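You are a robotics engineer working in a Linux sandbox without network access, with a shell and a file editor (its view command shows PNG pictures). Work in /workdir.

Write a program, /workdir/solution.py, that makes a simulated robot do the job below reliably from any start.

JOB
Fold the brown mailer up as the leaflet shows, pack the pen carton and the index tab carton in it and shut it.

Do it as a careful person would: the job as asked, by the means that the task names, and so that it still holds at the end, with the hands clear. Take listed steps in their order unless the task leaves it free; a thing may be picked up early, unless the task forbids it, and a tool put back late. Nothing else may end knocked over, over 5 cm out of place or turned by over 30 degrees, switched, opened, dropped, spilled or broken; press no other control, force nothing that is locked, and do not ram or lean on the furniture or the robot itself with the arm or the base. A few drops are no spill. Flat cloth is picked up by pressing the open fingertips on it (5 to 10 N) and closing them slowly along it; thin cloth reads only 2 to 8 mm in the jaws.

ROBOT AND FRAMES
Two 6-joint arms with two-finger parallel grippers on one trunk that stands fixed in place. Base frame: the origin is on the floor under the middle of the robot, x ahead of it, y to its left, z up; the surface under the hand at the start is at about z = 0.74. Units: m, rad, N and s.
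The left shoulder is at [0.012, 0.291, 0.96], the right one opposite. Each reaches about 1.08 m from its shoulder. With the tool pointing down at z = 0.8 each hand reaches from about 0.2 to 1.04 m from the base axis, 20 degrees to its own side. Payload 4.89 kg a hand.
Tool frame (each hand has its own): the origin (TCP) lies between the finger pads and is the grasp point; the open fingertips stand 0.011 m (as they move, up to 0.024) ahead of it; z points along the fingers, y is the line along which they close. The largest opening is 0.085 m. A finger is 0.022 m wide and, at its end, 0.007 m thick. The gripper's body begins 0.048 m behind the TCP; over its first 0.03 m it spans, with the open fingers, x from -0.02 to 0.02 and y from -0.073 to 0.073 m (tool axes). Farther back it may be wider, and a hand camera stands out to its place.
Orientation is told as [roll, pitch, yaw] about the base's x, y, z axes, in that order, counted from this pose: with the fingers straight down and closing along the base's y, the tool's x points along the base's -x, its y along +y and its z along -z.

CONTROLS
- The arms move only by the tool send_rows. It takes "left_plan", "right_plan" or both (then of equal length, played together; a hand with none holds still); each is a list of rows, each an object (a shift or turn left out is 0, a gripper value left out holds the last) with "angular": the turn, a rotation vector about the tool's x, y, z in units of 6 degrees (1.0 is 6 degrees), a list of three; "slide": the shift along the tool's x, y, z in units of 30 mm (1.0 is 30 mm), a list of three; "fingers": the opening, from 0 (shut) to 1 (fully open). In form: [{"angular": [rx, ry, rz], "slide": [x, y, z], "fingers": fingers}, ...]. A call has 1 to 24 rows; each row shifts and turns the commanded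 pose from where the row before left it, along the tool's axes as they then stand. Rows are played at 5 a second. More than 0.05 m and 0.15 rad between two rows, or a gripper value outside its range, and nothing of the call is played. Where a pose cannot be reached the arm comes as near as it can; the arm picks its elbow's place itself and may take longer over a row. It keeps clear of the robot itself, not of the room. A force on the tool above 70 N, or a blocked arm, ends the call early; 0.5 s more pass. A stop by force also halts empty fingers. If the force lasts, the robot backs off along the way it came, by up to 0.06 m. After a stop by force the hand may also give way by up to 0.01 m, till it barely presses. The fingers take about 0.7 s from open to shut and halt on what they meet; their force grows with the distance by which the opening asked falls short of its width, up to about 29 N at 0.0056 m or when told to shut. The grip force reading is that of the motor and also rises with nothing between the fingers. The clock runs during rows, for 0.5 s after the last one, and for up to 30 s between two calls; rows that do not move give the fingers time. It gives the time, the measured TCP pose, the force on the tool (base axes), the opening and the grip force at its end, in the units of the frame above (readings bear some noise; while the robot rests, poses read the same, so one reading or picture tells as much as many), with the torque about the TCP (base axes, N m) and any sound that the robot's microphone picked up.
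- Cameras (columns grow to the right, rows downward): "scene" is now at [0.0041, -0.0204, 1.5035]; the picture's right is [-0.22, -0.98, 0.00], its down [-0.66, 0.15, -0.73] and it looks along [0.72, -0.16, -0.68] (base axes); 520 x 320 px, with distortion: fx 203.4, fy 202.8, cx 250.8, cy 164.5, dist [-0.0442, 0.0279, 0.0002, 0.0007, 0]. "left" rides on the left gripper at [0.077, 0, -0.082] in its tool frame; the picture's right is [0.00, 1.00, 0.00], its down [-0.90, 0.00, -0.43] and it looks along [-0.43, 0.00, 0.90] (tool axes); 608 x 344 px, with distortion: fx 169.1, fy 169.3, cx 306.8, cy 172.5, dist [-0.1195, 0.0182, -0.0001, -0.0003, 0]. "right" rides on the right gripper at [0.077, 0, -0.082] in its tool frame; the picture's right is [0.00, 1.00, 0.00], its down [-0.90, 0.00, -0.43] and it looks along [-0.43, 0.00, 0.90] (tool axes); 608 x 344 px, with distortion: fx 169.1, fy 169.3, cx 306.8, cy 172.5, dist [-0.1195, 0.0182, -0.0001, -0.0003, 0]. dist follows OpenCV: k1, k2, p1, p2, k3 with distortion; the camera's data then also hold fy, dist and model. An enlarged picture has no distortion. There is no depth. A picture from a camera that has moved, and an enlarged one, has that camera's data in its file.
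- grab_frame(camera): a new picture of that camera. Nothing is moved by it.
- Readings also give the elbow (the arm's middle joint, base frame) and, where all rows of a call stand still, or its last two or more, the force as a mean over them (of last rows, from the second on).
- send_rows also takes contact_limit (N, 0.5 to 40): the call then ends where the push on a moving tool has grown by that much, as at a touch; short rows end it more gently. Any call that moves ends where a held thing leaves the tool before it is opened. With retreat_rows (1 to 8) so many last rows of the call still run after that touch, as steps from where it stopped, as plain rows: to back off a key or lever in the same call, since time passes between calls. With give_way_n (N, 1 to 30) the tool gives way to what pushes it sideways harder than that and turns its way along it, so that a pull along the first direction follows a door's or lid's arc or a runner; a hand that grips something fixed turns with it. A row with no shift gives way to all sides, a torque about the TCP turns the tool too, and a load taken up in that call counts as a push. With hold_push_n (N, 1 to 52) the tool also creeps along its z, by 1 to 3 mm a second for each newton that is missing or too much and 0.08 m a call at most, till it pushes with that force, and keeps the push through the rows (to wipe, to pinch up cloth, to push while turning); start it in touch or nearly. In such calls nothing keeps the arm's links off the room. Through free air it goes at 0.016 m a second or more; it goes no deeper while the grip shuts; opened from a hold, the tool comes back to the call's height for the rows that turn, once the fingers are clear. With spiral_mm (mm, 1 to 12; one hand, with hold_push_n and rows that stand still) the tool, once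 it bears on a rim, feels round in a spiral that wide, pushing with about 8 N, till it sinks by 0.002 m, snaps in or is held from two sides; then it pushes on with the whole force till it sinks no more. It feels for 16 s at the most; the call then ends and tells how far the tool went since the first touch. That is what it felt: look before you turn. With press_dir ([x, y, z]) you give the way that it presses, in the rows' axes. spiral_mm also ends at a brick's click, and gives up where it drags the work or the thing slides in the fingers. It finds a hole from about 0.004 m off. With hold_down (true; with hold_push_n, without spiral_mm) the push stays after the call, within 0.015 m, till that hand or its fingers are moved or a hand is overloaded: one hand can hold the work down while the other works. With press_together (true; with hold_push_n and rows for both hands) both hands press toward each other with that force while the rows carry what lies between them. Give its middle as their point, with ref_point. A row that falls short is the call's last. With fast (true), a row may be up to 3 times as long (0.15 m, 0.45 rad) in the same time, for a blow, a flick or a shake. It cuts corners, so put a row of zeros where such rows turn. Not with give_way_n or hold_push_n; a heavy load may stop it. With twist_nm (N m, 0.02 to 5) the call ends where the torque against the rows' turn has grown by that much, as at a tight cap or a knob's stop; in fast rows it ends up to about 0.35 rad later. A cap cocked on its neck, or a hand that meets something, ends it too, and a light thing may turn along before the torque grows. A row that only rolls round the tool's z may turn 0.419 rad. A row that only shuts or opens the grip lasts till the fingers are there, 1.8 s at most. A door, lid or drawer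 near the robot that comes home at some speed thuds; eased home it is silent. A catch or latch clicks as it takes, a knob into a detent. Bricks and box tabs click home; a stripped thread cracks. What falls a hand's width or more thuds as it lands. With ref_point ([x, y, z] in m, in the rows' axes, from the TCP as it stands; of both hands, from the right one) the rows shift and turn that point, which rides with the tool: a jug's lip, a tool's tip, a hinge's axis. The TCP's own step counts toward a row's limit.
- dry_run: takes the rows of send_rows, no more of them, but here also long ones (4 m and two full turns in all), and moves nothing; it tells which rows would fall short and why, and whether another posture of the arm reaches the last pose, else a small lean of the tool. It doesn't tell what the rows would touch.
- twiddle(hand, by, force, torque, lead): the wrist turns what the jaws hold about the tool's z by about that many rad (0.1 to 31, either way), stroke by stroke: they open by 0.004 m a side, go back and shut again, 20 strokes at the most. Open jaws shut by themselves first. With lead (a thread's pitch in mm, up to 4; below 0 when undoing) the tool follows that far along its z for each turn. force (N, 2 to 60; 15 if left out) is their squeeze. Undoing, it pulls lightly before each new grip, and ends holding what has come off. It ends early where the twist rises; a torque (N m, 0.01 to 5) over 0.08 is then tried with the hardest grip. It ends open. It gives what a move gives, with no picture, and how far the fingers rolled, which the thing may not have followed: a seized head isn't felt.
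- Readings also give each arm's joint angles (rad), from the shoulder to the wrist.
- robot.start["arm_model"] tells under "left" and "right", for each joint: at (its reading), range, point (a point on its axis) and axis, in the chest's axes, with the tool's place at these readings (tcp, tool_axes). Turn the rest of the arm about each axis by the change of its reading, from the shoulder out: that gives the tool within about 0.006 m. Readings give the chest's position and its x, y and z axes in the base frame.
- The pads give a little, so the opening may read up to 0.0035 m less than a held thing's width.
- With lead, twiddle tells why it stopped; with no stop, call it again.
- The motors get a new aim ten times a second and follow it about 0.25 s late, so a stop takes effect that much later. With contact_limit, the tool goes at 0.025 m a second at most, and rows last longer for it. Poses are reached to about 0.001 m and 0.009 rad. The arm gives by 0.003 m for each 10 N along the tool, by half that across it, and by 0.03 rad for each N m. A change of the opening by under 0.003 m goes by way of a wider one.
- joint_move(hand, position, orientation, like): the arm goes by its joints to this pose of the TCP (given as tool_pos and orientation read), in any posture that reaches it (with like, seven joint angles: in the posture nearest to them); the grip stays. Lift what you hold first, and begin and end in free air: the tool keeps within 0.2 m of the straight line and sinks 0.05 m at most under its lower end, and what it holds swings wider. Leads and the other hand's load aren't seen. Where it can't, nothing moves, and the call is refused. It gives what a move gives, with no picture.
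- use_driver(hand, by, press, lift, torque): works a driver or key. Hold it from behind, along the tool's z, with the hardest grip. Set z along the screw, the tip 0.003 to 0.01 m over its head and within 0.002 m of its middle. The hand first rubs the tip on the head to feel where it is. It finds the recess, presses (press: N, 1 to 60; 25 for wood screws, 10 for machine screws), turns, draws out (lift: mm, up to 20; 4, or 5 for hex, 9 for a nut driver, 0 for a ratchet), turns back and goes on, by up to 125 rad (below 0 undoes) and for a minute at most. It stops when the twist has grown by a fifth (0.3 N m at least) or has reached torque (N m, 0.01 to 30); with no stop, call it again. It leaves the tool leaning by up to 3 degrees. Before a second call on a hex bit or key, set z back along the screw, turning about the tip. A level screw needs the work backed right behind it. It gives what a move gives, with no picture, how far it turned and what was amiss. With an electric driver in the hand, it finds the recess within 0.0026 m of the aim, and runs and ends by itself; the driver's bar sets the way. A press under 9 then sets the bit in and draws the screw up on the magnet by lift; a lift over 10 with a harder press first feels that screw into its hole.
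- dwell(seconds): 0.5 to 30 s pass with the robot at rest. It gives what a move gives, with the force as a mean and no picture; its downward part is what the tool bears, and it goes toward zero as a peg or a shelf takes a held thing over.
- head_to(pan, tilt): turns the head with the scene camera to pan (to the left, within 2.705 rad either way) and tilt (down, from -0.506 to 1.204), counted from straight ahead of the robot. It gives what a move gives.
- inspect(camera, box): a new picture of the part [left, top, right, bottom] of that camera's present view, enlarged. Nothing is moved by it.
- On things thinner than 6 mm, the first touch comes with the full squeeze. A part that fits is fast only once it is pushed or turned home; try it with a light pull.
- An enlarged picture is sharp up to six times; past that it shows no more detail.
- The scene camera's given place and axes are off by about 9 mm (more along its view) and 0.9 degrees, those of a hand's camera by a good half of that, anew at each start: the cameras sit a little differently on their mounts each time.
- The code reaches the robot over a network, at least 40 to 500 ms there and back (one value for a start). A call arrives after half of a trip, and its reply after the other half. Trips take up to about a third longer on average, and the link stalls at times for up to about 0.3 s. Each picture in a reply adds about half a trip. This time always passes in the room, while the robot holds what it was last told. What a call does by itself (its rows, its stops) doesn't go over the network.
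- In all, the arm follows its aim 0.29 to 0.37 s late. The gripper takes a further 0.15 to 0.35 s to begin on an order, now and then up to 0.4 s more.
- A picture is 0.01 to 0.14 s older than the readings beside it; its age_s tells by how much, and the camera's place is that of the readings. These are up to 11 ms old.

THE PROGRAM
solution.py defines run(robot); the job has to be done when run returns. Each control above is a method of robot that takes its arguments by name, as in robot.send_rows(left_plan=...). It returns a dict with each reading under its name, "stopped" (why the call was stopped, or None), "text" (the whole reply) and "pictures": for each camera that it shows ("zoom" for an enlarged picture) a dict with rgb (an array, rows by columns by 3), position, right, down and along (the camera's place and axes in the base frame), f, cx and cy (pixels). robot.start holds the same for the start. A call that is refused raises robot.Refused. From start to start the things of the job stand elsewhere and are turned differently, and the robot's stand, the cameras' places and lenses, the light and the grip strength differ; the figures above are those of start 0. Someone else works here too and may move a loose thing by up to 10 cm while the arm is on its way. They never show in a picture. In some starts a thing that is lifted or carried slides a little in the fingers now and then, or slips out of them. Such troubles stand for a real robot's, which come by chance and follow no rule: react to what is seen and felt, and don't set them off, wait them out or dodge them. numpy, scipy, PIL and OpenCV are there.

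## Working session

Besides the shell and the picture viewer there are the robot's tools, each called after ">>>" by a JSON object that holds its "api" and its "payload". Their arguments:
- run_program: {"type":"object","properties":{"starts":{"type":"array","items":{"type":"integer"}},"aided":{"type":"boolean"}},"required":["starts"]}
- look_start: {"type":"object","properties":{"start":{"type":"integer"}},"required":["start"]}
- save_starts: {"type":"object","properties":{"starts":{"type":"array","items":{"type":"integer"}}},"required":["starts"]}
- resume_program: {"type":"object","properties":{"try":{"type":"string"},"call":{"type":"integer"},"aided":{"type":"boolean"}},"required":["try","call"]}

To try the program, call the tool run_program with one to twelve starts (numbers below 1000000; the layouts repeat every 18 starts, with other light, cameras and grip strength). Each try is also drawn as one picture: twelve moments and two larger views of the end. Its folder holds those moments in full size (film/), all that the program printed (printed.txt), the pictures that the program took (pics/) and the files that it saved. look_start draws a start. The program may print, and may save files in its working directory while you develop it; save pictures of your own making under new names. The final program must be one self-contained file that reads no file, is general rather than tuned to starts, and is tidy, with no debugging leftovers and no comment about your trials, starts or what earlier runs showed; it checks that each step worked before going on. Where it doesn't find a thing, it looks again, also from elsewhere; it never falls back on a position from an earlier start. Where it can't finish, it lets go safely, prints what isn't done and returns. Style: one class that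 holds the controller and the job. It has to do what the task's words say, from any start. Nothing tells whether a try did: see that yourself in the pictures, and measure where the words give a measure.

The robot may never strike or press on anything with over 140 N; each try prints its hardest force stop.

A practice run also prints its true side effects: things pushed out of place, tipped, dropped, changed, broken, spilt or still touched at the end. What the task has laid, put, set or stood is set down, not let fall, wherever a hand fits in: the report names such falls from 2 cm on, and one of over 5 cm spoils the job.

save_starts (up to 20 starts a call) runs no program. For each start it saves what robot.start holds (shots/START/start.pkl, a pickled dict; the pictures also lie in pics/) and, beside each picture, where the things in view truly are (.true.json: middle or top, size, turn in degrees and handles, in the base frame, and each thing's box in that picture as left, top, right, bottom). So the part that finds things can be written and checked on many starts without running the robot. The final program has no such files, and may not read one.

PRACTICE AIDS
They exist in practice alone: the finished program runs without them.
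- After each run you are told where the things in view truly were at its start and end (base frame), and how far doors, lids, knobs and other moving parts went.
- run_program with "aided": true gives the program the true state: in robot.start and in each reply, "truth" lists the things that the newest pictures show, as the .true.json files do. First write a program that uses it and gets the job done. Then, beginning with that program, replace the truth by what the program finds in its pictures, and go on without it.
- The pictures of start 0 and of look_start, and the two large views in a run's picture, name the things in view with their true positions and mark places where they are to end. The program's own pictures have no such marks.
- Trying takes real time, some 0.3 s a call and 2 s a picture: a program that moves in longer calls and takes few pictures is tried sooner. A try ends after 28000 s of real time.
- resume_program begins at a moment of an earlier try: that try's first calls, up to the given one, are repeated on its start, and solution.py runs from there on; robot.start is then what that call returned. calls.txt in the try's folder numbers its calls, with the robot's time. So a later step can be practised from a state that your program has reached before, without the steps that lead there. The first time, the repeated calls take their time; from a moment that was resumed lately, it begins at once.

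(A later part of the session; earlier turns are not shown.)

```bash
cd /workdir && cat src/b_vision.py
```

```text
# ---------------------------------------------------------------------------- the things
#
# A thing is a tree of flat panels. Its state is a dict of its "x", "y" and "yaw" on the
# table and of the fold of each panel. A panel's frame has its origin on its hinge, and its
# axes are those of the mailer as long as that lies flat.

Panel = namedtuple("Panel", "parent hinge corners rim outward thickness")
MAILER, PENS, TABS = "mailer", "pen carton", "index tab carton"
CARTON_SIZE = {PENS: (150, 45), TABS: (80, 50)}
CARTON_HEIGHT, GRASP_HEIGHT = 18, 7
CARD = 3
WALL_X, WALL_HEIGHT = 89.5, 64.2
INSIDE = np.array([84.7, 52.4])
LIFT = 80


def panel(parent, hinge, outline, thickness=CARD):
    outline = np.array(outline, np.float32)
    if cv2.contourArea(outline, oriented=True) < 0:
        outline = outline[::-1]
    outline = np.pad(outline, [(0, 0), (0, 1)])
    corners = np.vstack([np.linspace(a, b, int(np.linalg.norm(b - a) / 9) + 1, endpoint=False)
                         for a, b in zip(outline, np.roll(outline, -1, axis=0))])
    pieces = np.roll(corners, -1, axis=0) - corners
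    long = np.linalg.norm(pieces, axis=1) > 5
    return Panel(parent, np.array([*hinge, 0.0]), corners, (corners + pieces / 2)[long],
                 unit(np.cross(pieces, UP))[long], thickness)


def mirrored(*right_half):
    return [*right_half, *[(-x, y) for x, y in reversed(right_half)]]


def mailer_panels():
    panels = {
        "base": panel(None, (0, 0), mirrored((93.1, -53.9), (93.1, 53.9))),
        "front": panel("base", (0, -53.9), mirrored((6, -51), (11, -61.2), (90, -61.2), (90, 0))),
        "back": panel("base", (0, 53.9), mirrored((90, 0), (90, 60.8))),
        "lid": panel("back", (0, 60.8), mirrored((82, 0), (82, 104.7))),
        "tuck": panel("lid", (0, 104.7), mirrored((77, 0), (77, 35), (71, 48), (57, 54.6))),
    }
    ear = np.array([(0, 4), (50, 4.6), (50, 42.6), (25.7, 56.6), (0, 58)])
    wing = [(0, 2.8), (12.5, 6.8), (24.5, 13.8), (38.5, 27.3), (51.2, 46.3), (51.2, 79.6), (0, 97.3)]
    inner = mirrored((51.2, 0), (48.1, 59.3), (37, 59.3), (36, 62), (21, 62), (20, 59.3))
    for side in NAME:
        for name, parent, hinge, outline in [
            ("front ear", "front", 90, ear * [1, -1]),
            ("back ear", "back", 90, ear),
            ("wing", "lid", 82.5, wing),
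            ("outer", "base", 93.1, np.fliplr(mirrored((55.5, 0), (55.5, 61.2)))),
            ("top", (side, "outer"), 61.2, np.fliplr(mirrored((53, 0), (53, 6.8)))),
            ("inner", (side, "top"), 6.8, np.fliplr(inner)),
        ]:
            panels[side, name] = panel(parent, (side * hinge, 0), np.multiply(outline, [side, 1]))
    return panels


PANELS = {MAILER: mailer_panels()} | {
    carton: {"base": panel(None, (0, 0), mirrored((x / 2, -y / 2), (x / 2, y / 2)), CARTON_HEIGHT)}
    for carton, (x, y) in CARTON_SIZE.items()}


def frames(thing, state):
    """The origin and the axes of each panel of a thing."""
    result = {}
    for name, part in PANELS[thing].items():
        if part.parent is None:
            origin = [state["x"], state["y"], TABLE + part.thickness / 2 + state.get("z", 0)]
            axes = turned(UP * state["yaw"]) @ turned([state.get("roll", 0), state.get("pitch", 0), 0])
            result[name] = np.array(origin), axes
        else:
            origin, axes = result[part.parent]
            fold = turned(unit(np.cross(part.hinge, UP)) * state.get(name, 0))
            result[name] = origin + axes @ part.hinge, axes @ fold
    return result


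def rims(thing, state):
    """Points on all panels' rims, with the way outward and the way to a face at each."""
    result = []
    for name, (origin, axes) in frames(thing, state).items():
        part = PANELS[thing][name]
        to_face = np.tile(axes[:, 2] * part.thickness / 2, (len(part.rim), 1))
        result.append([origin + part.rim @ axes.T, part.outward @ axes.T, to_face])
    return np.concatenate(result, axis=1)


def moved(state, shift):
    return state | {"x": state["x"] + shift[0], "y": state["y"] + shift[1]}


def locked_side(side):
    return {(side, "front ear"): 90, (side, "back ear"): 90,
            (side, "outer"): 90, (side, "top"): 81, (side, "inner"): 99}


def sweep(fold, radius):
    """Where the middle of the shut fingertips is, out from a hinge and ahead, to fold a flap."""
    off = (CARD / 2 + PAD_DEPTH * np.sign(cos(fold))) * np.sqrt(abs(cos(fold)))
    return radius * cos(fold) + CARD / 2 * sin(fold), radius * sin(fold) - off


# How the flat mailer slides: its centre of mass, the radius at which the table's friction
# acts, and spots on its rim (X, Y, direction) at which a push turns it to the left.
BALANCE = np.array([0.0, 50.0, 0.0])
FRICTION_RADIUS = 125
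PUSH_SPOTS = [(190, -49.7, 90), (-190, 49.7, -90), (77, 241, 180), (-140, -82, 0)]


def balance_point(state):
    return [state["x"], state["y"], TABLE] + turned(UP * state["yaw"]) @ BALANCE


def turning_push(state, contact, turn):
    """The flat mailer's states while a push turns it, and the poses of the pushing finger."""
    mirror = np.array([np.sign(turn), 1, 1])
    spot, push = mirror * [*contact[:2], 0], mirror * [cos(contact[2]), sin(contact[2]), 0]
    pivot = BALANCE + np.cross(UP, push) * FRICTION_RADIUS ** 2 / np.cross(spot - BALANCE, push)[2]
    fixed = [state["x"], state["y"], TABLE] + turned(UP * state["yaw"]) @ pivot
    roll = wrap(state["yaw"] + turn / 2 + heading_of(push) + 90, 180) - turn / 2

    def finger(angle, off=0):
        point = fixed + turned(UP * (state["yaw"] + angle)) @ (spot - (PAD_DEPTH + off) * push - pivot)
        return tips_at(point, leaning(0, 0, roll + angle))

    angles, states = np.linspace(0, turn, 9), []
    for yaw in state["yaw"] + angles:
        x, y, _ = fixed - turned(UP * yaw) @ pivot
        states.append({"x": x, "y": y, "yaw": yaw})
    return states, [finger(0, 9), *map(finger, angles), finger(turn, 8)]


# ---------------------------------------------------------------------------- seeing
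#
# Things are found by laying their outlines on the edges of their colours in the pictures.

View = namedtuple("View", "camera place axes focal centre distortion tint")
MOUNT_DOUBT = {"left": [5] * 3 + [0.6] * 3, "right": [5] * 3 + [0.6] * 3,
               "scene": [10, 10, 20] + [1] * 3}
PLACE_DOUBT = {"x": 10, "y": 10, "yaw": 5}
LID_DOUBT = {"back": 10, "lid": 3}
ANYWHERE = {"x": WORK_AREA[0], "y": WORK_AREA[1], "yaw": 0}
CARD_OVER_TABLE = np.array([0.096, 0.096, -0.2])


def view_of(camera, picture):
    """A picture's tint is the log of its red over green, of green over blue, and of green."""
    red, green, blue = cv2.split(np.log(2 + cv2.GaussianBlur(
        np.float32(picture["rgb"]), (0, 0), 0.6)))
    left, _, right = np.linalg.svd([picture[key] for key in ("right", "down", "along")])
    return View(camera, 1000 * np.array(picture["position"]), (left @ right).T,
                np.array([picture["f"], picture.get("fy", picture["f"])]),
                np.array([picture["cx"], picture["cy"]]) - 0.5, picture.get("dist", [0] * 5),
                np.dstack([red - green, green - blue, green]))


def remounted(view, state):
    """A view with its camera shifted and turned on its mount as a state says."""
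    error = np.array([state.get((view.camera, i), 0) for i in range(6)])
    return view._replace(place=view.place + view.axes @ error[:3],
                         axes=view.axes @ turned(error[3:]))


def project(view, points):
    local = (points - view.place) @ view.axes
    x, y = np.moveaxis(local[..., :2] / np.maximum(local[..., 2:], 5), -1, 0)
    k1, k2, p1, p2, _ = view.distortion
    r = np.minimum(x * x + y * y, 7)
    gain = 1 + k1 * r + k2 * r * r + 2 * p1 * y + 2 * p2 * x
    return np.stack([x * gain + p2 * r, y * gain + p1 * r], -1) * view.focal + view.centre


def sample(image, pixels, beyond=0.0):
    """Values of an image at a two-dimensional array of pixels."""
    pixels = np.float32(np.clip(pixels, -9, 9999))
    return cv2.remap(image, pixels, None, cv2.INTER_LINEAR, borderValue=(beyond,) * 3)


def likeness(thing, view):
    """+1 where a view has the colour of a thing, -1 where not, 0 where it is too dark."""
    red, yellow, light = cv2.split(view.tint)
    if thing == MAILER:
        card = np.minimum((red + 0.055) / 0.04, (0.25 - red) / 0.05)
        return np.clip(card, -1, 1) * np.clip(5 * (light + 1.5), 0, 1)
    if thing == PENS:
        tests = (-0.65 - red - yellow) / 0.25, (light - yellow + 1.2) / 0.2
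    else:
        shaded_card = np.clip(0.15 - 0.15 * light, 0.12, 0.27)
        tests = ((red + yellow - 0.3) / 0.2, (red - shaded_card) / 0.06, yellow / 0.1,
                 (light + 1.5) / 0.2)
    value = np.clip(np.min(tests, axis=0), -1, 1)
    printed = np.zeros(value.shape, np.uint8)
    for blob in cv2.findContours(np.uint8(value > 0), cv2.RETR_EXTERNAL, cv2.CHAIN_APPROX_NONE)[0]:
        cv2.fillPoly(printed, [cv2.convexHull(blob)], 1)
    value[cv2.erode(printed, None) > 0] = 1
    return value


def silhouette(thing, state, view):
    mask = np.zeros(view.tint.shape[:2], np.float32)
    for name, (origin, axes) in frames(thing, state).items():
        part = PANELS[thing][name]
        for z in np.linspace(-0.5, 0.5, part.thickness // CARD + 2) * part.thickness:
            pixels = project(view, origin + (part.corners + z * UP) @ axes.T)
            cv2.fillPoly(mask, [np.int32(8 * np.clip(pixels, -4e3, 4e3))], 1, shift=3)
    return mask


def scan(thing, state, views, span, turns):
    """The state within `span` of a guess, and turned by one of `turns`, that fits best."""
    step = 12 if thing == MAILER else 9
    steps = np.arange(-(span // step), span // step + 1) * step
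    shifts = grid(steps, steps).reshape(-1, 1, 3)
    middle = np.array([state["x"], state["y"], 0])
    points, outward, _ = rims(thing, state)[:, ::3 if thing == MAILER else 1]
    scores = np.zeros((len(turns), len(shifts)))
    for view in views:
        field = likeness(thing, view)
        beside = project(view, points + step * outward)
        free = sample(silhouette(thing, state, view), beside[None])[0] == 0
        for score, turn in zip(scores, turns if free.any() else []):
            for way in (1, -1):
                probes = (points - way * step * outward - middle)[free] @ turned(UP * turn).T
                score += way * sample(field, project(view, middle + shifts + probes)).sum(1)
    turn, shift = np.unravel_index(scores.argmax(), scores.shape)
    x, y, _ = middle + shifts[shift, 0]
    return state | {"x": x, "y": y, "yaw": state["yaw"] + turns[turn]}


Edges = namedtuple("Edges", "index face pixels across expected")


def find_edges(thing, state, view, field, reach):
    """Where a view shows the outline, up to `reach` (in pixels, or in mm if those are more)."""
    points, outward, to_face = rims(thing, state)
    pixels = project(view, points)
    normal = unit(project(view, points + unit(np.cross(outward, to_face))) - pixels)[:, ::-1] * [1, -1]
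    normal *= np.sign(np.sum((project(view, points + outward) - pixels) * normal, 1))[:, None]
    face = np.sign(np.sum((project(view, points + to_face) - pixels) * normal, 1))[:, None]
    pixels = project(view, points + face * to_face)
    normal *= np.maximum(1, view.focal[0] / np.linalg.norm(points - view.place, axis=1))[:, None]

    def along(image, offsets, beyond=0.0):
        return sample(image, pixels[:, None] + offsets[..., None] * normal[:, None], beyond)

    expected = along(silhouette(thing, state, view), np.array([2.5, 5]), 1.0).max(1) < 0.1
    offsets = np.arange(-reach - 3, reach + 3.1, 0.5)
    kernel = np.sign(np.arange(6, -7, -1))[None] / 12
    contrast = cv2.filter2D(along(field, offsets), -1, kernel)[:, 6:-6]
    best = np.argmax(contrast - 0.02 * np.abs(offsets[6:-6]), axis=1)
    found = expected & (contrast[np.arange(len(best)), best] > 0.55)
    shift = offsets[6:-6][best, None]
    for _ in range(2):
        shift = shift + along(field, shift + np.array([-0.5, 0, 0.5])).mean(1, keepdims=True)
    across = normal / np.maximum(np.sum(normal ** 2, axis=1, keepdims=True), 1)
    return Edges(np.flatnonzero(found), face[found], (pixels + shift * normal)[found],
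                 across[found], np.flatnonzero(expected))


Fit = namedtuple("Fit", "state doubt matched expected")


def fit(thing, state, views, doubt):
    """Refine those values of a state that `doubt` names, with how far off each may be."""
    names, scales = list(doubt), np.array(list(doubt.values()), float)
    start = np.array([state.get(name, 0) for name in names], float)
    fields = [likeness(thing, view) for view in views]

    def state_at(change):
        return state | dict(zip(names, start + scales * change))

    def misses(change, edges):
        now = state_at(change)
        points, _, to_face = rims(thing, now)
        return np.concatenate([
            np.sum((project(remounted(view, now), points[e.index] + e.face * to_face[e.index])
                    - e.pixels) * e.across, axis=1) for view, e in zip(views, edges)])

    change, nudges = np.zeros(len(names)), np.eye(len(names))
    for reach in (14, 14, 10, 7, 5, 3, 3):
        now = state_at(change)
        edges = [find_edges(thing, now, remounted(view, now), field, reach)
                 for view, field in zip(views, fields)]
        miss = misses(change, edges)
        slope = np.array([misses(change + nudge / 100, edges) - miss for nudge in nudges]) * 100
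        for _ in range(4):
            weighted = slope / (1 + (miss / (0.4 * reach)) ** 2) ** 2
            firmness = weighted @ slope.T + nudges
            step = -np.linalg.solve(firmness, weighted @ miss + change)
            change, miss = change + step, miss + step @ slope
    left = scales * np.sqrt(np.diag(np.linalg.inv(firmness)))
    matched = np.concatenate([e.index for e in edges])[np.abs(miss) < 1.8]
    return Fit(state_at(change), dict(zip(names, left)), matched,
               np.concatenate([e.expected for e in edges]))


def table_grid(xs, ys):
    return grid(xs, ys) + TABLE * UP


def tint_at(view, points):
    """The tints that a view shows at points, where it shows them and they aren't dark."""
    tints = sample(view.tint, project(view, points), np.nan).reshape(-1, 3)
    tints = tints[~np.isnan(tints[:, 0])]
    return tints[tints[:, 2] > np.percentile(tints[:, 2], 80) - 0.7]


def front_edge(view):
    """The x of the table's edge, in a view from above the table."""
    xs = np.arange(450, 800.0)
    tint = sample(view.tint, project(view, table_grid(xs, np.arange(-560, 120, 4))), np.nan)
    rise = np.clip(np.nan_to_num(tint[8:] - tint[:-8]) @ [0, 4, 1], 0, 1.5).mean(axis=1)
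    return xs[4:-4][rise > 0.9 * rise.max()].mean()


MAP_X, MAP_Y = np.arange(400, 1300, 5), np.arange(-900, 400, 5)


def bare_table(view):
    tint = sample(view.tint, project(view, table_grid(MAP_X, MAP_Y)), -9.0)
    return np.all(abs(tint + CARD_OVER_TABLE) < [0.06, 0.075, 0.8], axis=-1)


def footprint(thing, state, margin=0):
    cells = np.zeros((len(MAP_X), len(MAP_Y)), np.uint8)
    for name, (origin, axes) in frames(thing, state).items():
        x, y, _ = (origin + PANELS[thing][name].corners @ axes.T).T
        cv2.fillPoly(cells, [np.int32(np.c_[y - MAP_Y[0], x - MAP_X[0]] / 5 + 0.5)], 1)
    return distances_to(cells) <= margin


def distances_to(cells):
    return 5 * cv2.distanceTransform(np.uint8(cells == 0), cv2.DIST_L2, 5)


def on_map(values, points):
    cells = (np.atleast_2d(points)[..., 1::-1] - [MAP_Y[0], MAP_X[0]]) / 5
    return sample(values, cells.reshape(-1, cells.shape[-2], 2)).reshape(cells.shape[:-1])
```

```bash
cd /workdir && sed -n 1,380p src/d_job.py
```

```text
    # ------------------------------------------------------------------------ making room

    def room(self, *things):
        """The distance of each cell of the map from the clutter and from these things."""
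        taken = [footprint(thing, self.state[thing]) for thing in things]
        return distances_to(np.any([self.clutter, *taken], axis=0))

    def station(self, step):
        inset, leeway, reach, yaw = STATIONS[step]
        x = self.edge + inset
        least_y = shoulder(LEFT)[1] - np.sqrt(reach ** 2 - (x - shoulder(LEFT)[0]) ** 2)
        return {"x": x, "y": max(self.right_end + leeway, least_y), "yaw": yaw}

    def next_shove(self, state):
        """The states through which to bring the flat mailer nearer to the table's edge.

        Also gives the fingertip's poses if that is a push on its rim, which turns it.
        """
        goal = self.station("pinching")
        turn = wrap(goal["yaw"] - state["yaw"])
        shift = np.array([goal["x"] - state["x"], goal["y"] - state["y"], 0])
        if abs(turn) > 14 and "back" not in state:
            shift, push = self.best_push(state, turn, balance_point(goal) + [40, 0, 0])
            if not shift.any():
                return push
        elif abs(shift[0]) < 13 and -60 < shift[1] < 20:
            return [], None
        shift = shift * min(1, 120 / np.linalg.norm(shift))
        return [moved(state, share * shift) for share in np.linspace(0, 1, 5)], None

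    def best_push(self, state, turn, target):
        """A push that turns the mailer safely, and the shift that the mailer needs before it."""
        room, choices = self.room(PENS, TABS), []
        places = table_grid(self.edge + np.array([110, 150, 190]), self.right_end + np.array([260, 320, 380]))
        for shift in [np.zeros(3), *(places.reshape(-1, 3) - balance_point(state))]:
            spare = 15 + 12 * shift.any()
            for contact, most in product(PUSH_SPOTS, (60, 30)):
                states, fingers = turning_push(moved(state, shift), contact, np.clip(turn, -most, most))
                tips = np.array([pose.tcp for pose in fingers])
                leeway = min(*[reach_to_spare(RIGHT, shifted(pose, 60 * UP)) for pose in fingers[::2]],
                             tips[:, 0].min() - self.edge, on_map(room, tips).min() - 25,
                             *[balance_point(step)[0] - self.edge - 60 for step in states[2::2]])
                brushing = max(0, 10 - on_map(room, rims(MAILER, states[-1])[0]).min())
                cost = (50 * max(0, spare - leeway) + 25 * brushing - 4 * min(abs(turn), most)
                        + 80 * shift.any() + np.linalg.norm(shift) / 2
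                        + np.linalg.norm(balance_point(states[-1]) - target))
                choices.append((cost, shift, (states, fingers)))
        return min(choices, key=lambda choice: choice[0])[1:]

    def clear_the_way(self):
        """Put the cartons aside where the mailer will pass over their places."""
        way = [self.state[MAILER]]
        while len(way) < 80 and (states := self.next_shove(way[-1])[0]):
            way += states
        way += [self.station(RIGHT) | {"yaw": yaw} for yaw in (-106, -95, -84)]
        swept = distances_to(np.any([footprint(MAILER, state) for state in way], axis=0)) < 12
        for carton in CARTON_SIZE:
            if np.any(swept & footprint(carton, self.state[carton])):
                self.insist(f"the {carton} is still in the way", self.park, carton, swept)

    def free_spot(self, carton, taken, turns):
        """The nearest place for a carton that is clear of taken cells and handy to reach."""
        other = TABS if carton == PENS else PENS
        taken = taken | footprint(other, self.state[other], 12) | (MAP_X < self.edge + 15)[:, None]
        spots = table_grid(MAP_X[::2], MAP_Y[MAP_Y > self.right_end + 490][::2]).reshape(-1, 3)
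        cramped = np.maximum(0, 115 - on_map(self.room(), spots))
        far = np.maximum(0, np.linalg.norm((spots - shoulder(RIGHT))[:, :2], axis=1) - HANDY_REACH)
        cost = np.linalg.norm(spots - self.middle(carton), axis=1) + cramped ** 2 + far ** 2
        choices = []
        for turn in turns:
            yaw = self.state[carton]["yaw"] + turn
            rim = spots[:, None] + rims(carton, {"x": 0, "y": 0, "yaw": yaw})[0]
            near = np.maximum(0, 12 - on_map(distances_to(taken), rim)).sum(axis=1)
            best = np.argmin(cost + 5 * near)
            choices.append((cost[best] + 5 * near[best] + abs(turn) / 3, *spots[best, :2], yaw))
        return dict(zip(("x", "y", "yaw"), min(choices)[1:]))

    def bring_to_edge(self):
        """Slide the flat mailer till its front wall overhangs, where a hand can pinch it."""
        for _ in range(20):
            self.locate(MAILER)
            states, fingers = self.next_shove(self.state[MAILER])
            if not states:
                return
            if fingers:
                self.move(RIGHT, *self.over(RIGHT, shifted(fingers[0], 12 * UP), 85),
                          *slowly(6, *fingers[:2]), *slowly(14, *fingers[2:]),
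                          shifted(fingers[-1], 60 * UP))
                self.state[MAILER] = states[-1]
            else:
                balance = BALANCE * cos(states[0].get("back", 0))
                self.drag(MAILER, self.spot(*balance + CARD * UP), states[-1])
        raise RuntimeError("the mailer won't slide to the table's edge")

    def drag(self, thing, spot, goal):
        """Draw a thing toward a goal with a fingertip pressed on a spot; it slips a little."""
        shift = np.array([goal["x"], goal["y"], 0]) - self.middle(thing) * [1, 1, 0]
        heading = heading_of(spot - shoulder(RIGHT))
        for lean in (0, 12, 24, 36):
            start = tips_at(spot, leaning(heading, lean, heading), edge=np.sign(lean))
            if reach_to_spare(RIGHT, shifted(start, 50 * UP)) > 15:
                break
        end = shifted(start, 1.2 * shift - 2.5 * UP)
        self.move(RIGHT, *self.over(RIGHT, shifted(start, 10 * UP), 85),
                  *slowly(5, shifted(start, -2.5 * UP)), *slowly(12, end), shifted(end, 60 * UP))
        self.state[thing] = moved(self.state[thing], 0.9 * shift)

    # ------------------------------------------------------------------------ the cartons

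    def grasp_of(self, carton, across):
        """The best grasp of a carton's width, or `across` its length, and its leeway."""
        state, width = self.state[carton], CARTON_SIZE[carton][not across]
        hindered = "back" in self.state[MAILER] and not self.is_inside(carton)
        room = self.room(MAILER) if hindered else self.room()
        choices = []
        for roll in wrap(state["yaw"] + 90 * across + np.array([0, 180])):
            pose = tips_at(np.array([state["x"], state["y"], TABLE + GRASP_HEIGHT]),
                           leaning(0, 0, roll), width)._replace(gap=min(FULL_GAP, width + 18))
            body = pose.tcp + np.array([[0, 50, 0], [0, -50, 0], [75, 0, 0]]) @ pose.axes.T
            leeway = min(on_map(room, body).min() - 30, 155 - abs(roll), 25 - abs(roll - 25) / 20,
                         reach_to_spare(RIGHT, shifted(pose, 80 * UP)) - 10)
            choices.append((pose, leeway))
        return max(choices, key=lambda choice: choice[1])

    def pick(self, carton, across):
        """Take a carton from the table in the right hand, without lifting it yet."""
        for _ in range(10):
            grasp, leeway = self.grasp_of(carton, across)
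            if leeway < 0:
                self.locate(carton)
                goal = self.free_spot(carton, footprint(MAILER, self.state[MAILER]), [0])
                self.drag(carton, self.middle(carton) + UP * CARTON_HEIGHT / 2, goal)
                self.locate(carton)
                continue
            self.move(RIGHT, *self.over(RIGHT, shifted(grasp, 45 * UP), 90))
            if self.locate(carton) > 12:
                continue
            grasp, _ = self.grasp_of(carton, across)
            self.move(RIGHT, shifted(grasp, 18 * UP))
            if self.move(RIGHT, *slowly(5, grasp), wary=True, contact_limit=8):
                if abs(self.grip(RIGHT, 0) - CARTON_SIZE[carton][not across]) < 5:
                    return
                self.grip(RIGHT, grasp.gap)
            self.move(RIGHT, shifted(grasp, 45 * UP))
            self.locate(carton)
        raise RuntimeError(f"the {carton} can't be picked up")

    def park(self, carton, taken):
        self.pick(carton, across=False)
        held, goal = self.aim[RIGHT], self.free_spot(carton, taken, range(-90, 90, 30))
        roll = lean_and_roll(held.axes)[2] + goal["yaw"] - self.state[carton]["yaw"]
        down = Pose(np.array([goal["x"], goal["y"], held.tcp[2] + 0.5]),
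                    leaning(0, 0, 25 + wrap(roll - 25, 180)), 0)
        way = self.over(RIGHT, shifted(down, 10 * UP), held.tcp[2] - TABLE + 30)
        if self.move(RIGHT, *slowly(30, *way), wary=True):
            self.move(RIGHT, *slowly(4, down), wary=True, contact_limit=5)
            self.state[carton] = goal
        self.grip(RIGHT, CARTON_SIZE[carton][1] + 18)
        self.move(RIGHT, self.drawn_back(RIGHT, 60))
        self.locate(carton)
        return np.linalg.norm((self.middle(carton) - down.tcp)[:2]) < 20

    def over_tray(self):
        return self.tips((0, -30, 105), -UP, FRONT)

    def look_into_tray(self, carton):
        self.locate(MAILER, LID_DOUBT)
        if not self.recognise(carton, self.last_views):
            self.locate(carton)

    def in_tray(self, carton):
        """The X and Y of a carton's middle."""
        origin, axes = frames(MAILER, self.state[MAILER])["base"]
        return (self.middle(carton) - origin) @ axes[:, :2]

    def is_inside(self, carton):
        return all(abs(self.in_tray(carton)) + np.divide(CARTON_SIZE[carton], 2) < INSIDE + 4)

    def slot(self, carton, back=0):
        """The pose in which the right hand lets a carton go in the tray."""
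        if carton == TABS:
            y = (self.in_tray(PENS)[1] - CARTON_SIZE[PENS][1] / 2 - INSIDE[1]) / 2
            pose = self.tips((0, y, CARD + GRASP_HEIGHT), -UP, FRONT, CARTON_SIZE[TABS][0], back=back)
        else:
            # Only when leaning forward does the gripper fit between the front wall and the lid.
            pose = self.tips((0, 16, 21), (0, sin(14), -cos(14)), (1, 0, 0), CARTON_SIZE[PENS][1],
                             back=back)
        return pose._replace(gap=0)

    def in_hand(self, carton):
        """The state of a carton that lies in the right hand as it was gripped for packing."""
        pose, across = self.measured(RIGHT), carton == TABS
        ahead = tips_ahead(CARTON_SIZE[carton][not across]) + GRASP_HEIGHT - CARTON_HEIGHT / 2
        x, y, z = pose.tcp + ahead * pose.axes[:, 2]
        axes = Rotation.from_matrix(pose.axes @ FINGERS_DOWN @ turned(UP * 90 * across))
        return dict(zip(("roll", "pitch", "yaw"), axes.as_euler("xyz", degrees=True)),
                    x=x, y=y, z=z - TABLE - CARTON_HEIGHT / 2)

    def holds_carton(self):
        return self.measured(RIGHT).gap > 30

    def lower(self, carton):
        """See how far a carton has slid in the jaws and lower it; False if it catches on a rim."""
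        self.locate(MAILER, LID_DOUBT)
        if not self.holds_carton():
            return True
        self.state[carton] = self.in_hand(carton)
        gripped, down = self.middle(carton), self.slot(carton)
        self.recognise(carton, self.last_views, {"z": 3, "roll": 4, "pitch": 4}, span=0)
        sideways, _, along = down.axes.T
        down = shifted(down, sideways * (sideways @ (gripped - self.middle(carton))))
        above, near = shifted(down, -LIFT * along), shifted(down, -25 * along)
        self.move(RIGHT, above, near, *slowly(8, down), wary=True, contact_limit=6)
        if not self.holds_carton():
            return True
        if self.measured(RIGHT).tcp[2] > down.tcp[2] + 12:
            return not self.move(RIGHT, above, wary=True)
        if carton == TABS:
            # Against the pen carton, it leaves room for the tuck flap behind the front wall.
            snug = shifted(self.aim[RIGHT], self.direction(0, 7, 1))
            self.move(RIGHT, *slowly(3, snug), wary=True)
        return True

    def pack(self, carton):
        """Lay the pen carton along the back wall, or the index tab carton in front of it."""
        across, way = carton == TABS, [self.slot(carton, LIFT)]
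        if not self.is_inside(carton):
            way.insert(0, shifted(way[0], self.direction(-240, 0, 0)))
            outlook = way[0]._replace(gap=FULL_GAP, axes=FINGERS_DOWN)
            self.move(RIGHT, *self.over(RIGHT, outlook, 120))
            self.locate(carton)
        self.pick(carton, across)
        if self.move(RIGHT, *slowly(30, self.drawn_back(RIGHT, 35), *way), wary=True):
            self.insist(f"the {carton} won't go in", self.lower, carton)
        slipped = not self.holds_carton()
        self.state[carton] = self.in_hand(carton) | {"z": CARD, "roll": 0, "pitch": 0}
        self.grip(RIGHT, CARTON_SIZE[carton][not across] + 5)
        self.move(RIGHT, *slowly(15, self.drawn_back(RIGHT, 90)))
        self.look_into_tray(carton)
        if not self.is_inside(carton):
            self.state[carton]["z"] = 0
            return False
        return not (slipped and carton == TABS and self.in_tray(TABS)[1] < -15)

    def push_pens_back(self):
        def finger(y, z, lean=6):
            return self.tips((0, y, z), (0, -sin(lean), -cos(lean)), FRONT, edge=-1)

        x, y = self.in_tray(PENS)
        start = max(y - 34, -29)
        self.move(RIGHT, finger(start + 8, 90), *slowly(25, finger(start, 29)))
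        if self.move(RIGHT, *slowly(5, finger(start, 9)), wary=True, contact_limit=6):
            self.move(RIGHT, *slowly(5, finger(8, 9, 0), finger(8, 9, 0), finger(-3, 9, 0)))
            x, y, _ = self.spot(x, INSIDE[1] - CARTON_SIZE[PENS][1] / 2, 0)
            self.state[PENS] |= {"x": x, "y": y}
        self.move(RIGHT, self.over_tray())
        self.look_into_tray(PENS)
        return self.in_tray(PENS)[1] > 25

    # ------------------------------------------------------------------------ poses at the mailer

    def direction(self, *local):
        return turned(UP * self.state[MAILER]["yaw"]) @ local

    def spot(self, *local):
        return self.middle(MAILER) - UP * CARD / 2 + self.direction(*local)

    def tips(self, point, along, camera, gap=0, **which):
        """A pose given in the mailer's frame: see `tips_at` and `tool_axes`."""
        axes = tool_axes(self.direction(*along), self.direction(*camera))
        return tips_at(self.spot(*point), axes, gap, **which)

    def tips_on(self, name, point, along, camera, gap=0, folds=None, **which):
        """A pose given in a panel's frame, as it would lie with some other folds."""
        origin, axes = frames(MAILER, self.state[MAILER] | (folds or {}))[name]
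        return tips_at(origin + axes @ point, axes @ tool_axes(along, camera), gap, **which)

    def from_side(self, side, x, y, z, tilt=45, lean=0, gap=0, **which):
        """A pose of a hand that tilts in from its side and leans back from the front."""
        along = (-side * sin(tilt) * cos(lean), sin(lean), -cos(tilt) * cos(lean))
        return self.tips((side * x, y, z), along, FRONT, gap, **which)

    def watching(self, side):
        return self.from_side(side, 200, 0, 130)

    def carry(self, side, goal):
        """Slide the mailer over the table with the hand that holds it."""
        held, start = self.aim[side], self.spot(0, 0, 0)
        shift = np.array([goal["x"], goal["y"], TABLE]) - start
        turn = wrap(goal["yaw"] - self.state[MAILER]["yaw"])
        count = int(max(abs(turn) / 6, np.linalg.norm(shift) / 20)) + 1
        way = []
        for share in np.arange(1, count + 1) / count:
            swing = turned(UP * turn * share)
            way.append(Pose(start + share * shift + swing @ (held.tcp - start), swing @ held.axes, 0))
        self.move(side, *way)
        self.state[MAILER] |= goal

    # ------------------------------------------------------------------------ front and back wall

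    def pinch(self, fold=0, gap=0, back=0):
        """The pose of the left hand that has the front wall, at a fold, between its jaws."""
        return self.tips_on("front", (-40, -26, 0), (sin(36), cos(36), 0), (1, 0, 0), gap,
                            {"front": fold}, back=back)

    def before_front_wall(self, rise=0):
        return shifted(self.pinch(gap=36, back=75), rise * UP)

    def take_front_wall(self):
        """Pinch the flat front wall in the left hand and draw the mailer to its station."""
        folds = LID_DOUBT if "back" in self.state[MAILER] else None
        self.move(LEFT, self.before_front_wall())
        if self.locate(MAILER, folds) > 15:
            self.move(LEFT, shifted(self.aim[LEFT], [-30, 50, 200]), ASIDE)
            self.bring_to_edge()
            self.get_ready_to_pinch()
            return False
        self.move(LEFT, *slowly(20, self.pinch(gap=36, back=1)), self.pinch(gap=36))
        if 1.5 < self.grip(LEFT, 0) < 5:
            self.move(LEFT, self.pinch())
            self.carry(LEFT, self.station(RIGHT))
            self.locate(MAILER, folds)
            if np.linalg.norm(self.pinch().tcp - self.aim[LEFT].tcp) < 9:
                return True
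        self.grip(LEFT, 36)
        self.move(LEFT, self.drawn_back(LEFT, 75))
        return False

    def get_ready_to_pinch(self):
        self.move_both({LEFT: [shifted(self.before_front_wall(), [-30, 50, 200])],
                        RIGHT: self.over(RIGHT, self.watching(RIGHT), 100)})

    def lid_finger(self, x, y, z, tilt=56, lean=0, roll=0.2):
        along = (-sin(tilt), -cos(tilt) * sin(lean), -cos(tilt) * cos(lean))
        return self.tips((x, y, z), along, (-1, roll, 0), edge=1)

    def behind_back_wall(self, folds, style=None):
        """The right finger lifts the tuck flap first, then slides down behind the back wall."""
        poses = []
        for fold in folds:
            x, out, off, *posture = (np.interp(style or fold, *table) for table in [
                ([70, 110], [60, 30]), ([10, 50, 70, 110], [194, 184, 184, 50]),
                ([0, 60, 70], [11, 10, 8]), ([50, 80, 110], [56, 30, 20]),
                ([50, 80, 110, 135], [0, 30, 15, 0]), ([20, 50], [0.2, 0])])
            poses.append(self.lid_finger(x, 54 + out * cos(fold) + off * sin(fold),
                                         1.5 + out * sin(fold) - off * cos(fold), *posture))
        return slowly(25, *poses)

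    def break_back_crease(self):
        """Lift the base while the back wall is held flat, so that this crease gives and no other."""
        def on_back_wall(z):
            return self.lid_finger(30, 74, z, tilt=20, lean=10, roll=0)

        def lifted(fold):
            hinge, swing = self.spot(0, 53.9, CARD / 2), turned(self.direction(-fold, 0, 0))
            return Pose(hinge + swing @ (held.tcp - hinge), swing @ held.axes, 0)

        held = self.aim[LEFT]
        self.move(RIGHT, *self.over(RIGHT, on_back_wall(25), 90), *slowly(5, on_back_wall(4)))
        self.move(LEFT, *map(lifted, (8, 16, 24, 32, 40, 48)))
        self.move(LEFT, *map(lifted, (40, 32, 24)))
        self.move_both({LEFT: [lifted(fold) for fold in (18, 12, 6, 0)],
                        RIGHT: [on_back_wall(z) for z in (12, 30, 70, 110)]})
        self.state[MAILER] |= {"back": 18, "lid": 0}

    def slip_finger_under_lid(self):
        """Tip the mailer by its front wall till the right finger fits under the tuck flap."""
        self.move(RIGHT, self.lid_finger(130, 200, 140))
        self.state[MAILER]["roll"] = 0
        self.check(self.look(MAILER, {"back": 10, "roll": 2}, span=0), "the mailer isn't to be seen")
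        slope = self.state[MAILER]["back"] + self.state[MAILER].pop("roll")
        under = self.behind_back_wall([max(slope - 1, 10)])[0]
        beside = shifted(under, self.direction(45, 0, 0))
        if slope < 11:
            self.move(LEFT, shifted(self.pinch(slope - 11), 2 * (11 - slope) * UP))
        self.move(RIGHT, shifted(beside, 60 * UP), beside, under)
        self.move(LEFT, self.pinch())
        self.grip(LEFT, 36)
        self.move(LEFT, self.before_front_wall())
        return slope
```

```bash
cd /workdir && sed -n 381,720p src/d_job.py
```

```text
    def crease_back_wall(self):
        """Card springs back by some 60 degrees, so the wall is pressed far past the upright."""
        def holder(y, z):
            return self.tips((-10, y, z), (0, sin(76), -cos(76)), FRONT, 44, edge=1)

        self.get_ready_to_pinch()
        self.insist("the front wall can't be pinched", self.take_front_wall)
        if self.state[MAILER].get("back", 0) < 15:
            self.break_back_crease()
        slope = self.slip_finger_under_lid()
        self.move(LEFT, self.before_front_wall(50), holder(-100, 40), holder(-17, 12),
                  *slowly(4, holder(-17, -7)))
        self.check(self.force(LEFT) > 6, "the left hand doesn't bear on the base")
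        self.move(RIGHT, *self.behind_back_wall(np.linspace(slope + 6, 132, 20)))
        self.move(RIGHT, *self.behind_back_wall(range(135, 154, 3)))
        self.wait(15)
        way = self.behind_back_wall((145, 135, 125)) + self.behind_back_wall((115, 105, 97), 110)
        self.move(RIGHT, *way, shifted(way[-1], self.direction(0, 45, 5)),
                  shifted(way[-1], self.direction(140, 60, 40)))
        self.move_both({LEFT: [holder(-17, 15), holder(-150, 45), self.before_front_wall(45)],
                        RIGHT: [self.from_side(RIGHT, 190, 90, 70, 52)]})
        self.state[MAILER] |= {"back": 86, "lid": 0}
        self.locate(MAILER, {"back": 12, "lid": 5})
        return self.choose_fold("back", range(0, 61, 10)) > 75

    def raise_back_wall(self):
        self.insist("the back wall doesn't stand", self.crease_back_wall)

    def raise_front_wall(self):
        """Crease the front wall, as far as the lid leaves room, and keep holding it upright."""
        self.insist("the front wall can't be pinched", self.take_front_wall)
        self.move(LEFT, *[self.pinch(fold) for fold in range(8, 105, 8)])
        self.wait(8)
        self.move(LEFT, self.pinch(96), self.pinch(89))
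        self.state[MAILER]["front"] = 88
        self.check(self.measured(LEFT).gap > 1.5, "the front wall has slipped from the jaws")
        self.track({"front": 3})

    # ------------------------------------------------------------------------ the side walls

    def fold_ear(self, side, wall):
        back = wall == "back"
        lean, way = self.state[MAILER][wall], 1 if back else -1

        def finger(fold, off=0):
            radius = np.interp(fold, [-30, 0, 60], [44, 38, 30])
            off += 1.5 + 4.6 * sin(fold) + 11 * abs(cos(fold))
            inward = radius * sin(fold) - off * cos(fold)
            return self.from_side(side, 90 + radius * cos(fold) + off * sin(fold),
                                  way * (53.9 + 17 * cos(lean) - inward * sin(lean)),
                                  1.5 + 17 * sin(lean) + inward * cos(lean),
                                  52, np.clip(fold / 15, 0, 8) * back)

        self.move(side, shifted(finger(-30, 6), self.direction(side * 40, 10, 10)), finger(-30, 6),
                  *map(finger, np.linspace(-15, 168 if back else 158, 14)))
        self.wait(4 if back else 2)
        self.move(side, *map(finger, (135, 115, 95, 75)), self.from_side(side, 170, way * 15, 30, 52))
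        self.state[MAILER][side, wall + " ear"] = 88

    def right_back_wall(self):
        """Nudge the back wall upright; when it leans, its ear stands too high for the side wall."""
        way = [self.from_side(RIGHT, x, y, 32, tilt=55, lean=-8)
               for x, y in [(185, 95), (72, 92), (72, 80), (72, 65), (72, 92), (185, 95)]]
        self.move(RIGHT, *way[:3])
        self.move_both({RIGHT: slowly(5, way[3]) + way[4:]})
        self.state[MAILER]["back"] = 88

    def fold_ears(self, side):
        """Fold in those ears of a side that still stand out."""
        for wall in ("back", "front"):
            if not self.state[MAILER].get((side, wall + " ear")):
                self.fold_ear(side, wall)
        if side == RIGHT:
            self.right_back_wall()
        self.move(side, self.from_side(side, 190, 77, 45, 52))
        self.track()
        return all([self.choose_fold((side, ear), [0]) for ear in ("back ear", "front ear")])

    def roll_side_wall(self, side):
        """Raise the side flap and roll it over the ears, with its two halves between the jaws."""
        def inner_pad(x, z, tilt, y=0, lean=10, gap=44):
            return self.from_side(side, x, y, z, tilt, lean, gap, pad=side)

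        def under(x, z):
            return self.tips((side * x, -25, z), (-side * sin(52), 0, -cos(52)), UP, edge=1)

        def rising(fold):
            return inner_pad(93 + 112 * cos(fold) + 9 * sin(fold),
                             1.5 + 112 * sin(fold) - 9 * cos(fold),
                             np.interp(fold, [20, 90], [54, 35]), np.interp(fold, [30, 70], [-25, 0]),
                             gap=np.interp(fold, [30, 60], [0, 44]))

        def tipping(fold):
            radius = np.interp(fold, [0, 90], [48, 31])
            return inner_pad(91 - radius * sin(fold) + 8 * cos(fold),
                             64 + radius * cos(fold) + 1.5 * sin(fold),
                             np.interp(fold, [0, 90], [35, 25]))

        self.move(side, under(236, 30), under(236, -6), *slowly(15, under(210, -6), under(203, 15)))
        self.move(side, *[rising(fold) for fold in range(30, 91, 10)])
        self.move(side, *slowly(10, *[tipping(fold) for fold in range(15, 91, 15)]))
        self.move(side, *slowly(7, inner_pad(58, 55, 20), inner_pad(57, 45, 15), inner_pad(56, 35, 8),
                                inner_pad(56, 26, 4), inner_pad(67.5, 28, 0, 28, 40)))

    def clamp(self, side, z, gap):
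        """The pose of a hand astride a side wall."""
        return self.from_side(side, WALL_X, 28, z, 0, 40, gap)

    def press_side_wall_home(self, side):
        """Squeeze the double wall and bear on its top till both its tabs click into the base."""
        self.clicks = 0
        self.move(side, *[self.clamp(side, 22, 9)] * 5)
        self.move(side, *slowly(2, self.clamp(side, 15, 9)))
        self.grip(side, 0)
        for z in (9, 3, *range(-1, -40, -3)):
            if self.clicks < 2 and self.force(side) < 57:
                self.move(side, *slowly(2, self.clamp(side, z, 0)))
        if self.clicks < 2:
            self.wait(5)
        top = self.measured(side).tcp[2] - self.aim[side].tcp[2]
        self.move(side, *slowly(6, shifted(self.aim[side], (top + 0.5) * UP)))
        return self.clicks >= 2

    def fold_side(self, side):
        self.insist(f"the {NAME[side]} ears don't stay in", self.fold_ears, side)
        self.roll_side_wall(side)
        self.check(self.press_side_wall_home(side), f"the {NAME[side]} wall hasn't clicked home")
        self.state[MAILER] |= locked_side(side)

    def let_go(self, side):
        """Open a hand that holds a wall and take it to where it watches from its side."""
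        self.grip(side, 34)
        self.move(side, self.drawn_back(side, 80), self.watching(side))

    def fold_sides(self):
        """Each side is turned to the table's edge, so that a finger gets under its flap."""
        self.fold_side(RIGHT)
        self.let_go(LEFT)
        self.carry(RIGHT, self.station(LEFT))
        self.look(MAILER, LID_DOUBT | {"front": 3})
        self.fold_side(LEFT)
        self.let_go(LEFT)
        self.carry(RIGHT, self.station("packing"))
        self.grip(RIGHT, 34)
        self.move(RIGHT, self.drawn_back(RIGHT, 80))

    def pack_cartons(self):
        self.move_both({LEFT: [ASIDE], RIGHT: [self.over_tray()._replace(gap=FULL_GAP)]})
        self.locate(MAILER, LID_DOUBT)
        self.insist(f"the {PENS} isn't in the mailer", self.pack, PENS)
        self.insist(f"the {PENS} doesn't lie against the back wall", self.push_pens_back)
        self.insist(f"the {TABS} isn't in the mailer", self.pack, TABS)

    # ------------------------------------------------------------------------ the lid

    def at_lid(self, side, out, ahead, gap):
        """A pose with the front pad `ahead` of the lid, and `out` beyond a wing's hinge."""
        return self.tips_on("lid", (side * (82.5 + out), 68, ahead - gap / 2),
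                            (-side * sin(50), -cos(50), 0), FRONT, gap, edge=-1)

    def on_wing(self, side, fold, gap=0, back=0, radius=28):
        """The pose of a hand that has a wing, at a fold, between its jaws."""
        return self.tips_on((side, "wing"), (side * radius, 58, 0), (-side * cos(35), -sin(35), 0),
                            FRONT, gap, {(side, "wing"): fold}, back=back)

    def pinch_wing(self, side):
        self.move(side, self.on_wing(side, 0, 36, 70))
        self.track()
        self.move(side, self.on_wing(side, 0, 36, 45), *slowly(20, self.on_wing(side, 0, 36)))
        if 1.5 < self.grip(side, 0) < 5:
            return True
        self.grip(side, 36)
        return False

    def crease_wing(self, side):
        """Swing a wing forward and squeeze it flat on the lid; the hand then holds the lid."""
        self.insist(f"the {NAME[side]} wing can't be pinched", self.pinch_wing, side)
        self.move(side, *[self.on_wing(side, fold) for fold in range(8, 97, 8)])
        self.move(side, *[self.on_wing(side, fold) for fold in range(88, 39, -8)])
        self.grip(side, 24)
        self.move(side, self.on_wing(side, 40, 24, 50), self.at_lid(side, 80, 14, 44))
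        self.move(side, self.at_lid(side, 40, 14, 44),
                  *slowly(8, *[self.at_lid(side, *place, 44) for place in ((26, 14), (12, 29), (-20, 29))]))
        for out, ahead, gap in (-28, 22, 30), (-34, 12, 14), (-36, 1.5, 0):
            self.move(side, *slowly(4, self.at_lid(side, out, ahead, gap)) * 3)
        self.check(5 < self.measured(side).gap < 11, f"the {NAME[side]} wing isn't folded")
        self.state[MAILER][side, "wing"] = 172

    def release_wing(self, side):
        self.move(side, *slowly(3, self.at_lid(side, -30, 38, 56)) * 2)
        self.move(side, *slowly(15, self.at_lid(side, 30, 38, 56)), self.at_lid(side, 60, 38, 56))
        self.state[MAILER][side, "wing"] = 98

    def square_wing(self, side):
        """Set a wing upright on the lid, so that it passes between the wall and the cartons."""
        def astride(back):
            return self.on_wing(side, 89.5, 44, back, radius=38)

        self.move(side, shifted(astride(70), self.direction(side * 70, 0, 0)), astride(50),
                  *slowly(15, astride(0)))
        self.grip(side, 5)
        self.grip(side, 44)
        self.move(side, astride(70))
        self.state[MAILER][side, "wing"] = 91
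        self.track({"tuck": 10, (side, "wing"): 8})
        return 85 < self.state[MAILER][side, "wing"] < 98

    def crease_tuck(self):
        """Fold the tuck flap no farther than it must go, for its spring holds the lid shut."""
        def finger(out, ahead, x=45):
            return self.tips_on("lid", (-x, 104.7 + out, ahead), (sin(48), -cos(48), 0), FRONT, edge=1)

        self.move(LEFT, finger(50, -30, 140), finger(36, -30),
                  *slowly(15, *[finger(*sweep(fold, 40)) for fold in range(0, 111, 11)]))
        self.move(LEFT, *[finger(*sweep(fold, 40)) for fold in (85, 60, 35)], finger(75, 10),
                  finger(75, 60, 160))
        self.state[MAILER]["tuck"] = 52

    def hold_down(self):
        def on_wall(z):
            return self.tips((-89, -10, WALL_HEIGHT + z), (sin(15), 0, -cos(15)), (-1, 0, 0), 50,
                             edge=-1)

        self.move(LEFT, shifted(on_wall(50), self.direction(-40, -60, 0)), on_wall(8),
                  *slowly(4, on_wall(-8.5)))
        self.check(self.force(LEFT) > 7, "the left hand doesn't bear on the wall")

    def take_side_wall(self, side):
        def above():
            return shifted(self.clamp(side, 95, 34), self.direction(0, -50, 0))

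        self.move(side, above())
        self.locate(MAILER, LID_DOUBT)
        self.move(side, above())
        if self.move(side, *slowly(10, self.clamp(side, 36, 34)), wary=True, contact_limit=8):
            if 7 < self.grip(side, 0) < 12:
                return True
        self.grip(side, 34)
        return False

    def fold_lid(self):
        self.insist("the right wall can't be gripped", self.take_side_wall, RIGHT)
        self.carry(RIGHT, self.station("closing"))
        self.move(LEFT, self.watching(LEFT))
        self.insist("the left wall can't be gripped", self.take_side_wall, LEFT)
        self.let_go(RIGHT)
        self.crease_wing(RIGHT)
        self.let_go(LEFT)
        self.crease_wing(LEFT)
        self.release_wing(LEFT)
        self.crease_tuck()
        self.insist("the left wing isn't square", self.square_wing, LEFT)
        self.check(self.choose_fold("tuck", [0]) > 25, "the tuck flap isn't folded")
        self.hold_down()
        self.release_wing(RIGHT)
        self.track({"tuck": 5, (RIGHT, "wing"): 8})
        self.insist("the right wing isn't square", self.square_wing, RIGHT)

    def lead_lid_down(self):
        """Lead the lid with its corner between the jaws, so that the front one bends the tuck in."""
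        back = self.state[MAILER]["back"]
        resting = back + self.state[MAILER]["lid"]

        def lean_at(slope):
            return min(10, slope - 100)

        def on_lid(slope, out, off=0, gap=60):
            wall, lean = np.interp(slope, [resting, 150], [back, 88]), lean_at(slope)
            along = np.array([-sin(42), sin(lean) * cos(42), -cos(lean) * cos(42)])
            closing = np.array([0, cos(lean), sin(lean)])
            point = np.array([0, 53.9 + 60.8 * cos(wall) + out * cos(slope) + (1.5 + off) * sin(slope),
                              1.5 + 60.8 * sin(wall) + out * sin(slope) - (1.5 + off) * cos(slope)])
            return self.tips(point - closing * gap / 2, along, np.cross(closing, along), gap, edge=-1)

        def on_corner(slope, gap=38):
            tuck = np.interp(slope, [110, 150, 160], [111, 115, 108])
            short = gap * sin(slope + tuck - lean_at(slope)) / -sin(tuck)
            return on_lid(slope, 104.7 + 1.5 * sin(tuck / 2) / cos(tuck / 2) - short, gap=gap)

        if resting < 150:
            arc = [(150, 0, 70), (0, 25, 65), (0, 22, 33), (0, 11, 28), (0, 3, 19), (0, 0, 10), (0, 0, 0)]
            arc = [shifted(on_corner(resting - 3), self.direction(*by)) for by in arc]
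            self.move(RIGHT, shifted(self.aim[RIGHT], self.direction(70, 0, 0)), *arc[:3],
                      *slowly(8, *arc[3:]),
                      *slowly(10, *map(on_corner, np.linspace(resting, 160, 11))))
        else:
            self.move(RIGHT, on_lid(164, 75, 60))
        self.move(RIGHT, *slowly(6, *[on_lid(slope, 75) for slope in (164, 168, 172, 176, 180, 186)]))
        self.wait(10)
        self.move(RIGHT, *slowly(4, on_lid(175, 75)), on_lid(175, 75, 60), self.watching(RIGHT))

    def press_lid_shut(self):
        self.lead_lid_down()
        self.move(LEFT, self.drawn_back(LEFT, 60), self.watching(LEFT))
        self.state[MAILER] |= {"back": 90, "lid": 90, "tuck": 90}
        self.wait(5)
        self.locate(MAILER)
        if self.choose_fold("lid", range(82, 0, -8)) == 90:
            return True
        self.hold_down()
        return False

    def shut_lid(self):
        self.insist("the lid doesn't stay down", self.press_lid_shut)

    # ------------------------------------------------------------------------ the whole job

    def make_room(self):
        self.move(LEFT, ASIDE)
        self.clear_the_way()
        self.bring_to_edge()

    def steps(self):
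        return [("finding the things", self.survey),
                ("bringing the mailer to the table's edge", self.make_room),
                ("folding the back wall", self.raise_back_wall),
                ("folding the front wall", self.raise_front_wall),
                ("folding the side walls", self.fold_sides),
                ("packing the cartons", self.pack_cartons),
                ("folding the lid's flaps", self.fold_lid),
                ("shutting the lid", self.shut_lid)]

    def run(self):
        steps = self.steps()
        try:
            while steps:
                steps[0][1]()
                steps.pop(0)
        except (RuntimeError, self.robot.Refused) as trouble:
            self.give_up()
            print(f"Stopped: {trouble}. Not done: {', '.join(name for name, _ in steps)}.")


def run(robot):
    MailerJob(robot).run()
```

```bash
cd /workdir && for f in src/[a-d]*.py; do awk -v f=$f 'length>100{print f":"NR": "$0}' $f; done
```

```text
src/a_head.py:104:     return Pose(point - axes @ [edge * PAD_WIDTH / 2, pad * gap / 2, tips_ahead(gap) + back], axes, gap)
src/a_head.py:143: OUTLOOKS = [{RIGHT: viewing(WORK_AREA - [0, 40, 0], *right), LEFT: viewing(WORK_AREA + [0, 60, 0], *left)}
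src/b_vision.py:43:     wing = [(0, 2.8), (12.5, 6.8), (24.5, 13.8), (38.5, 27.3), (51.2, 46.3), (51.2, 79.6), (0, 97.3)]
src/b_vision.py:69:             axes = turned(UP * state["yaw"]) @ turned([state.get("roll", 0), state.get("pitch", 0), 0])
src/b_vision.py:123:         point = fixed + turned(UP * (state["yaw"] + angle)) @ (spot - (PAD_DEPTH + off) * push - pivot)
src/b_vision.py:237:     normal = unit(project(view, points + unit(np.cross(outward, to_face))) - pixels)[:, ::-1] * [1, -1]
src/c_motion.py:130:         """Let go, first with the working hand, so that no fold springs back while nothing is held."""
src/c_motion.py:170:         """Find the flat mailer, calibrate the cameras on it, find the cartons, and map the table."""
src/c_motion.py:194:         beyond = self.clutter[strip].sum(axis=0) > np.maximum(6, np.sum(~covered[strip], axis=0) / 2)
src/d_job.py:34:         places = table_grid(self.edge + np.array([110, 150, 190]), self.right_end + np.array([260, 320, 380]))
src/d_job.py:38:                 states, fingers = turning_push(moved(state, shift), contact, np.clip(turn, -most, most))
src/d_job.py:40:                 leeway = min(*[reach_to_spare(RIGHT, shifted(pose, 60 * UP)) for pose in fingers[::2]],
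src/d_job.py:183:             pose = self.tips((0, y, CARD + GRASP_HEIGHT), -UP, FRONT, CARTON_SIZE[TABS][0], back=back)
src/d_job.py:295:             way.append(Pose(start + share * shift + swing @ (held.tcp - start), swing @ held.axes, 0))
src/d_job.py:350:         """Lift the base while the back wall is held flat, so that this crease gives and no other."""
src/d_job.py:370:         self.check(self.look(MAILER, {"back": 10, "roll": 2}, span=0), "the mailer isn't to be seen")
src/d_job.py:438:         self.move(side, *map(finger, (135, 115, 95, 75)), self.from_side(side, 170, way * 15, 30, 52))
src/d_job.py:471:                              np.interp(fold, [20, 90], [54, 35]), np.interp(fold, [30, 70], [-25, 0]),
src/d_job.py:483:         self.move(side, *slowly(7, inner_pad(58, 55, 20), inner_pad(57, 45, 15), inner_pad(56, 35, 8),
src/d_job.py:564:                   *slowly(8, *[self.at_lid(side, *place, 44) for place in ((26, 14), (12, 29), (-20, 29))]))
src/d_job.py:592:             return self.tips_on("lid", (-x, 104.7 + out, ahead), (sin(48), -cos(48), 0), FRONT, edge=1)
src/d_job.py:641:         """Lead the lid with its corner between the jaws, so that the front one bends the tuck in."""
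src/d_job.py:652:             point = np.array([0, 53.9 + 60.8 * cos(wall) + out * cos(slope) + (1.5 + off) * sin(slope),
src/d_job.py:654:             return self.tips(point - closing * gap / 2, along, np.cross(closing, along), gap, edge=-1)
src/d_job.py:662:             arc = [(150, 0, 70), (0, 25, 65), (0, 22, 33), (0, 11, 28), (0, 3, 19), (0, 0, 10), (0, 0, 0)]
src/d_job.py:669:         self.move(RIGHT, *slowly(6, *[on_lid(slope, 75) for slope in (164, 168, 172, 176, 180, 186)]))
```

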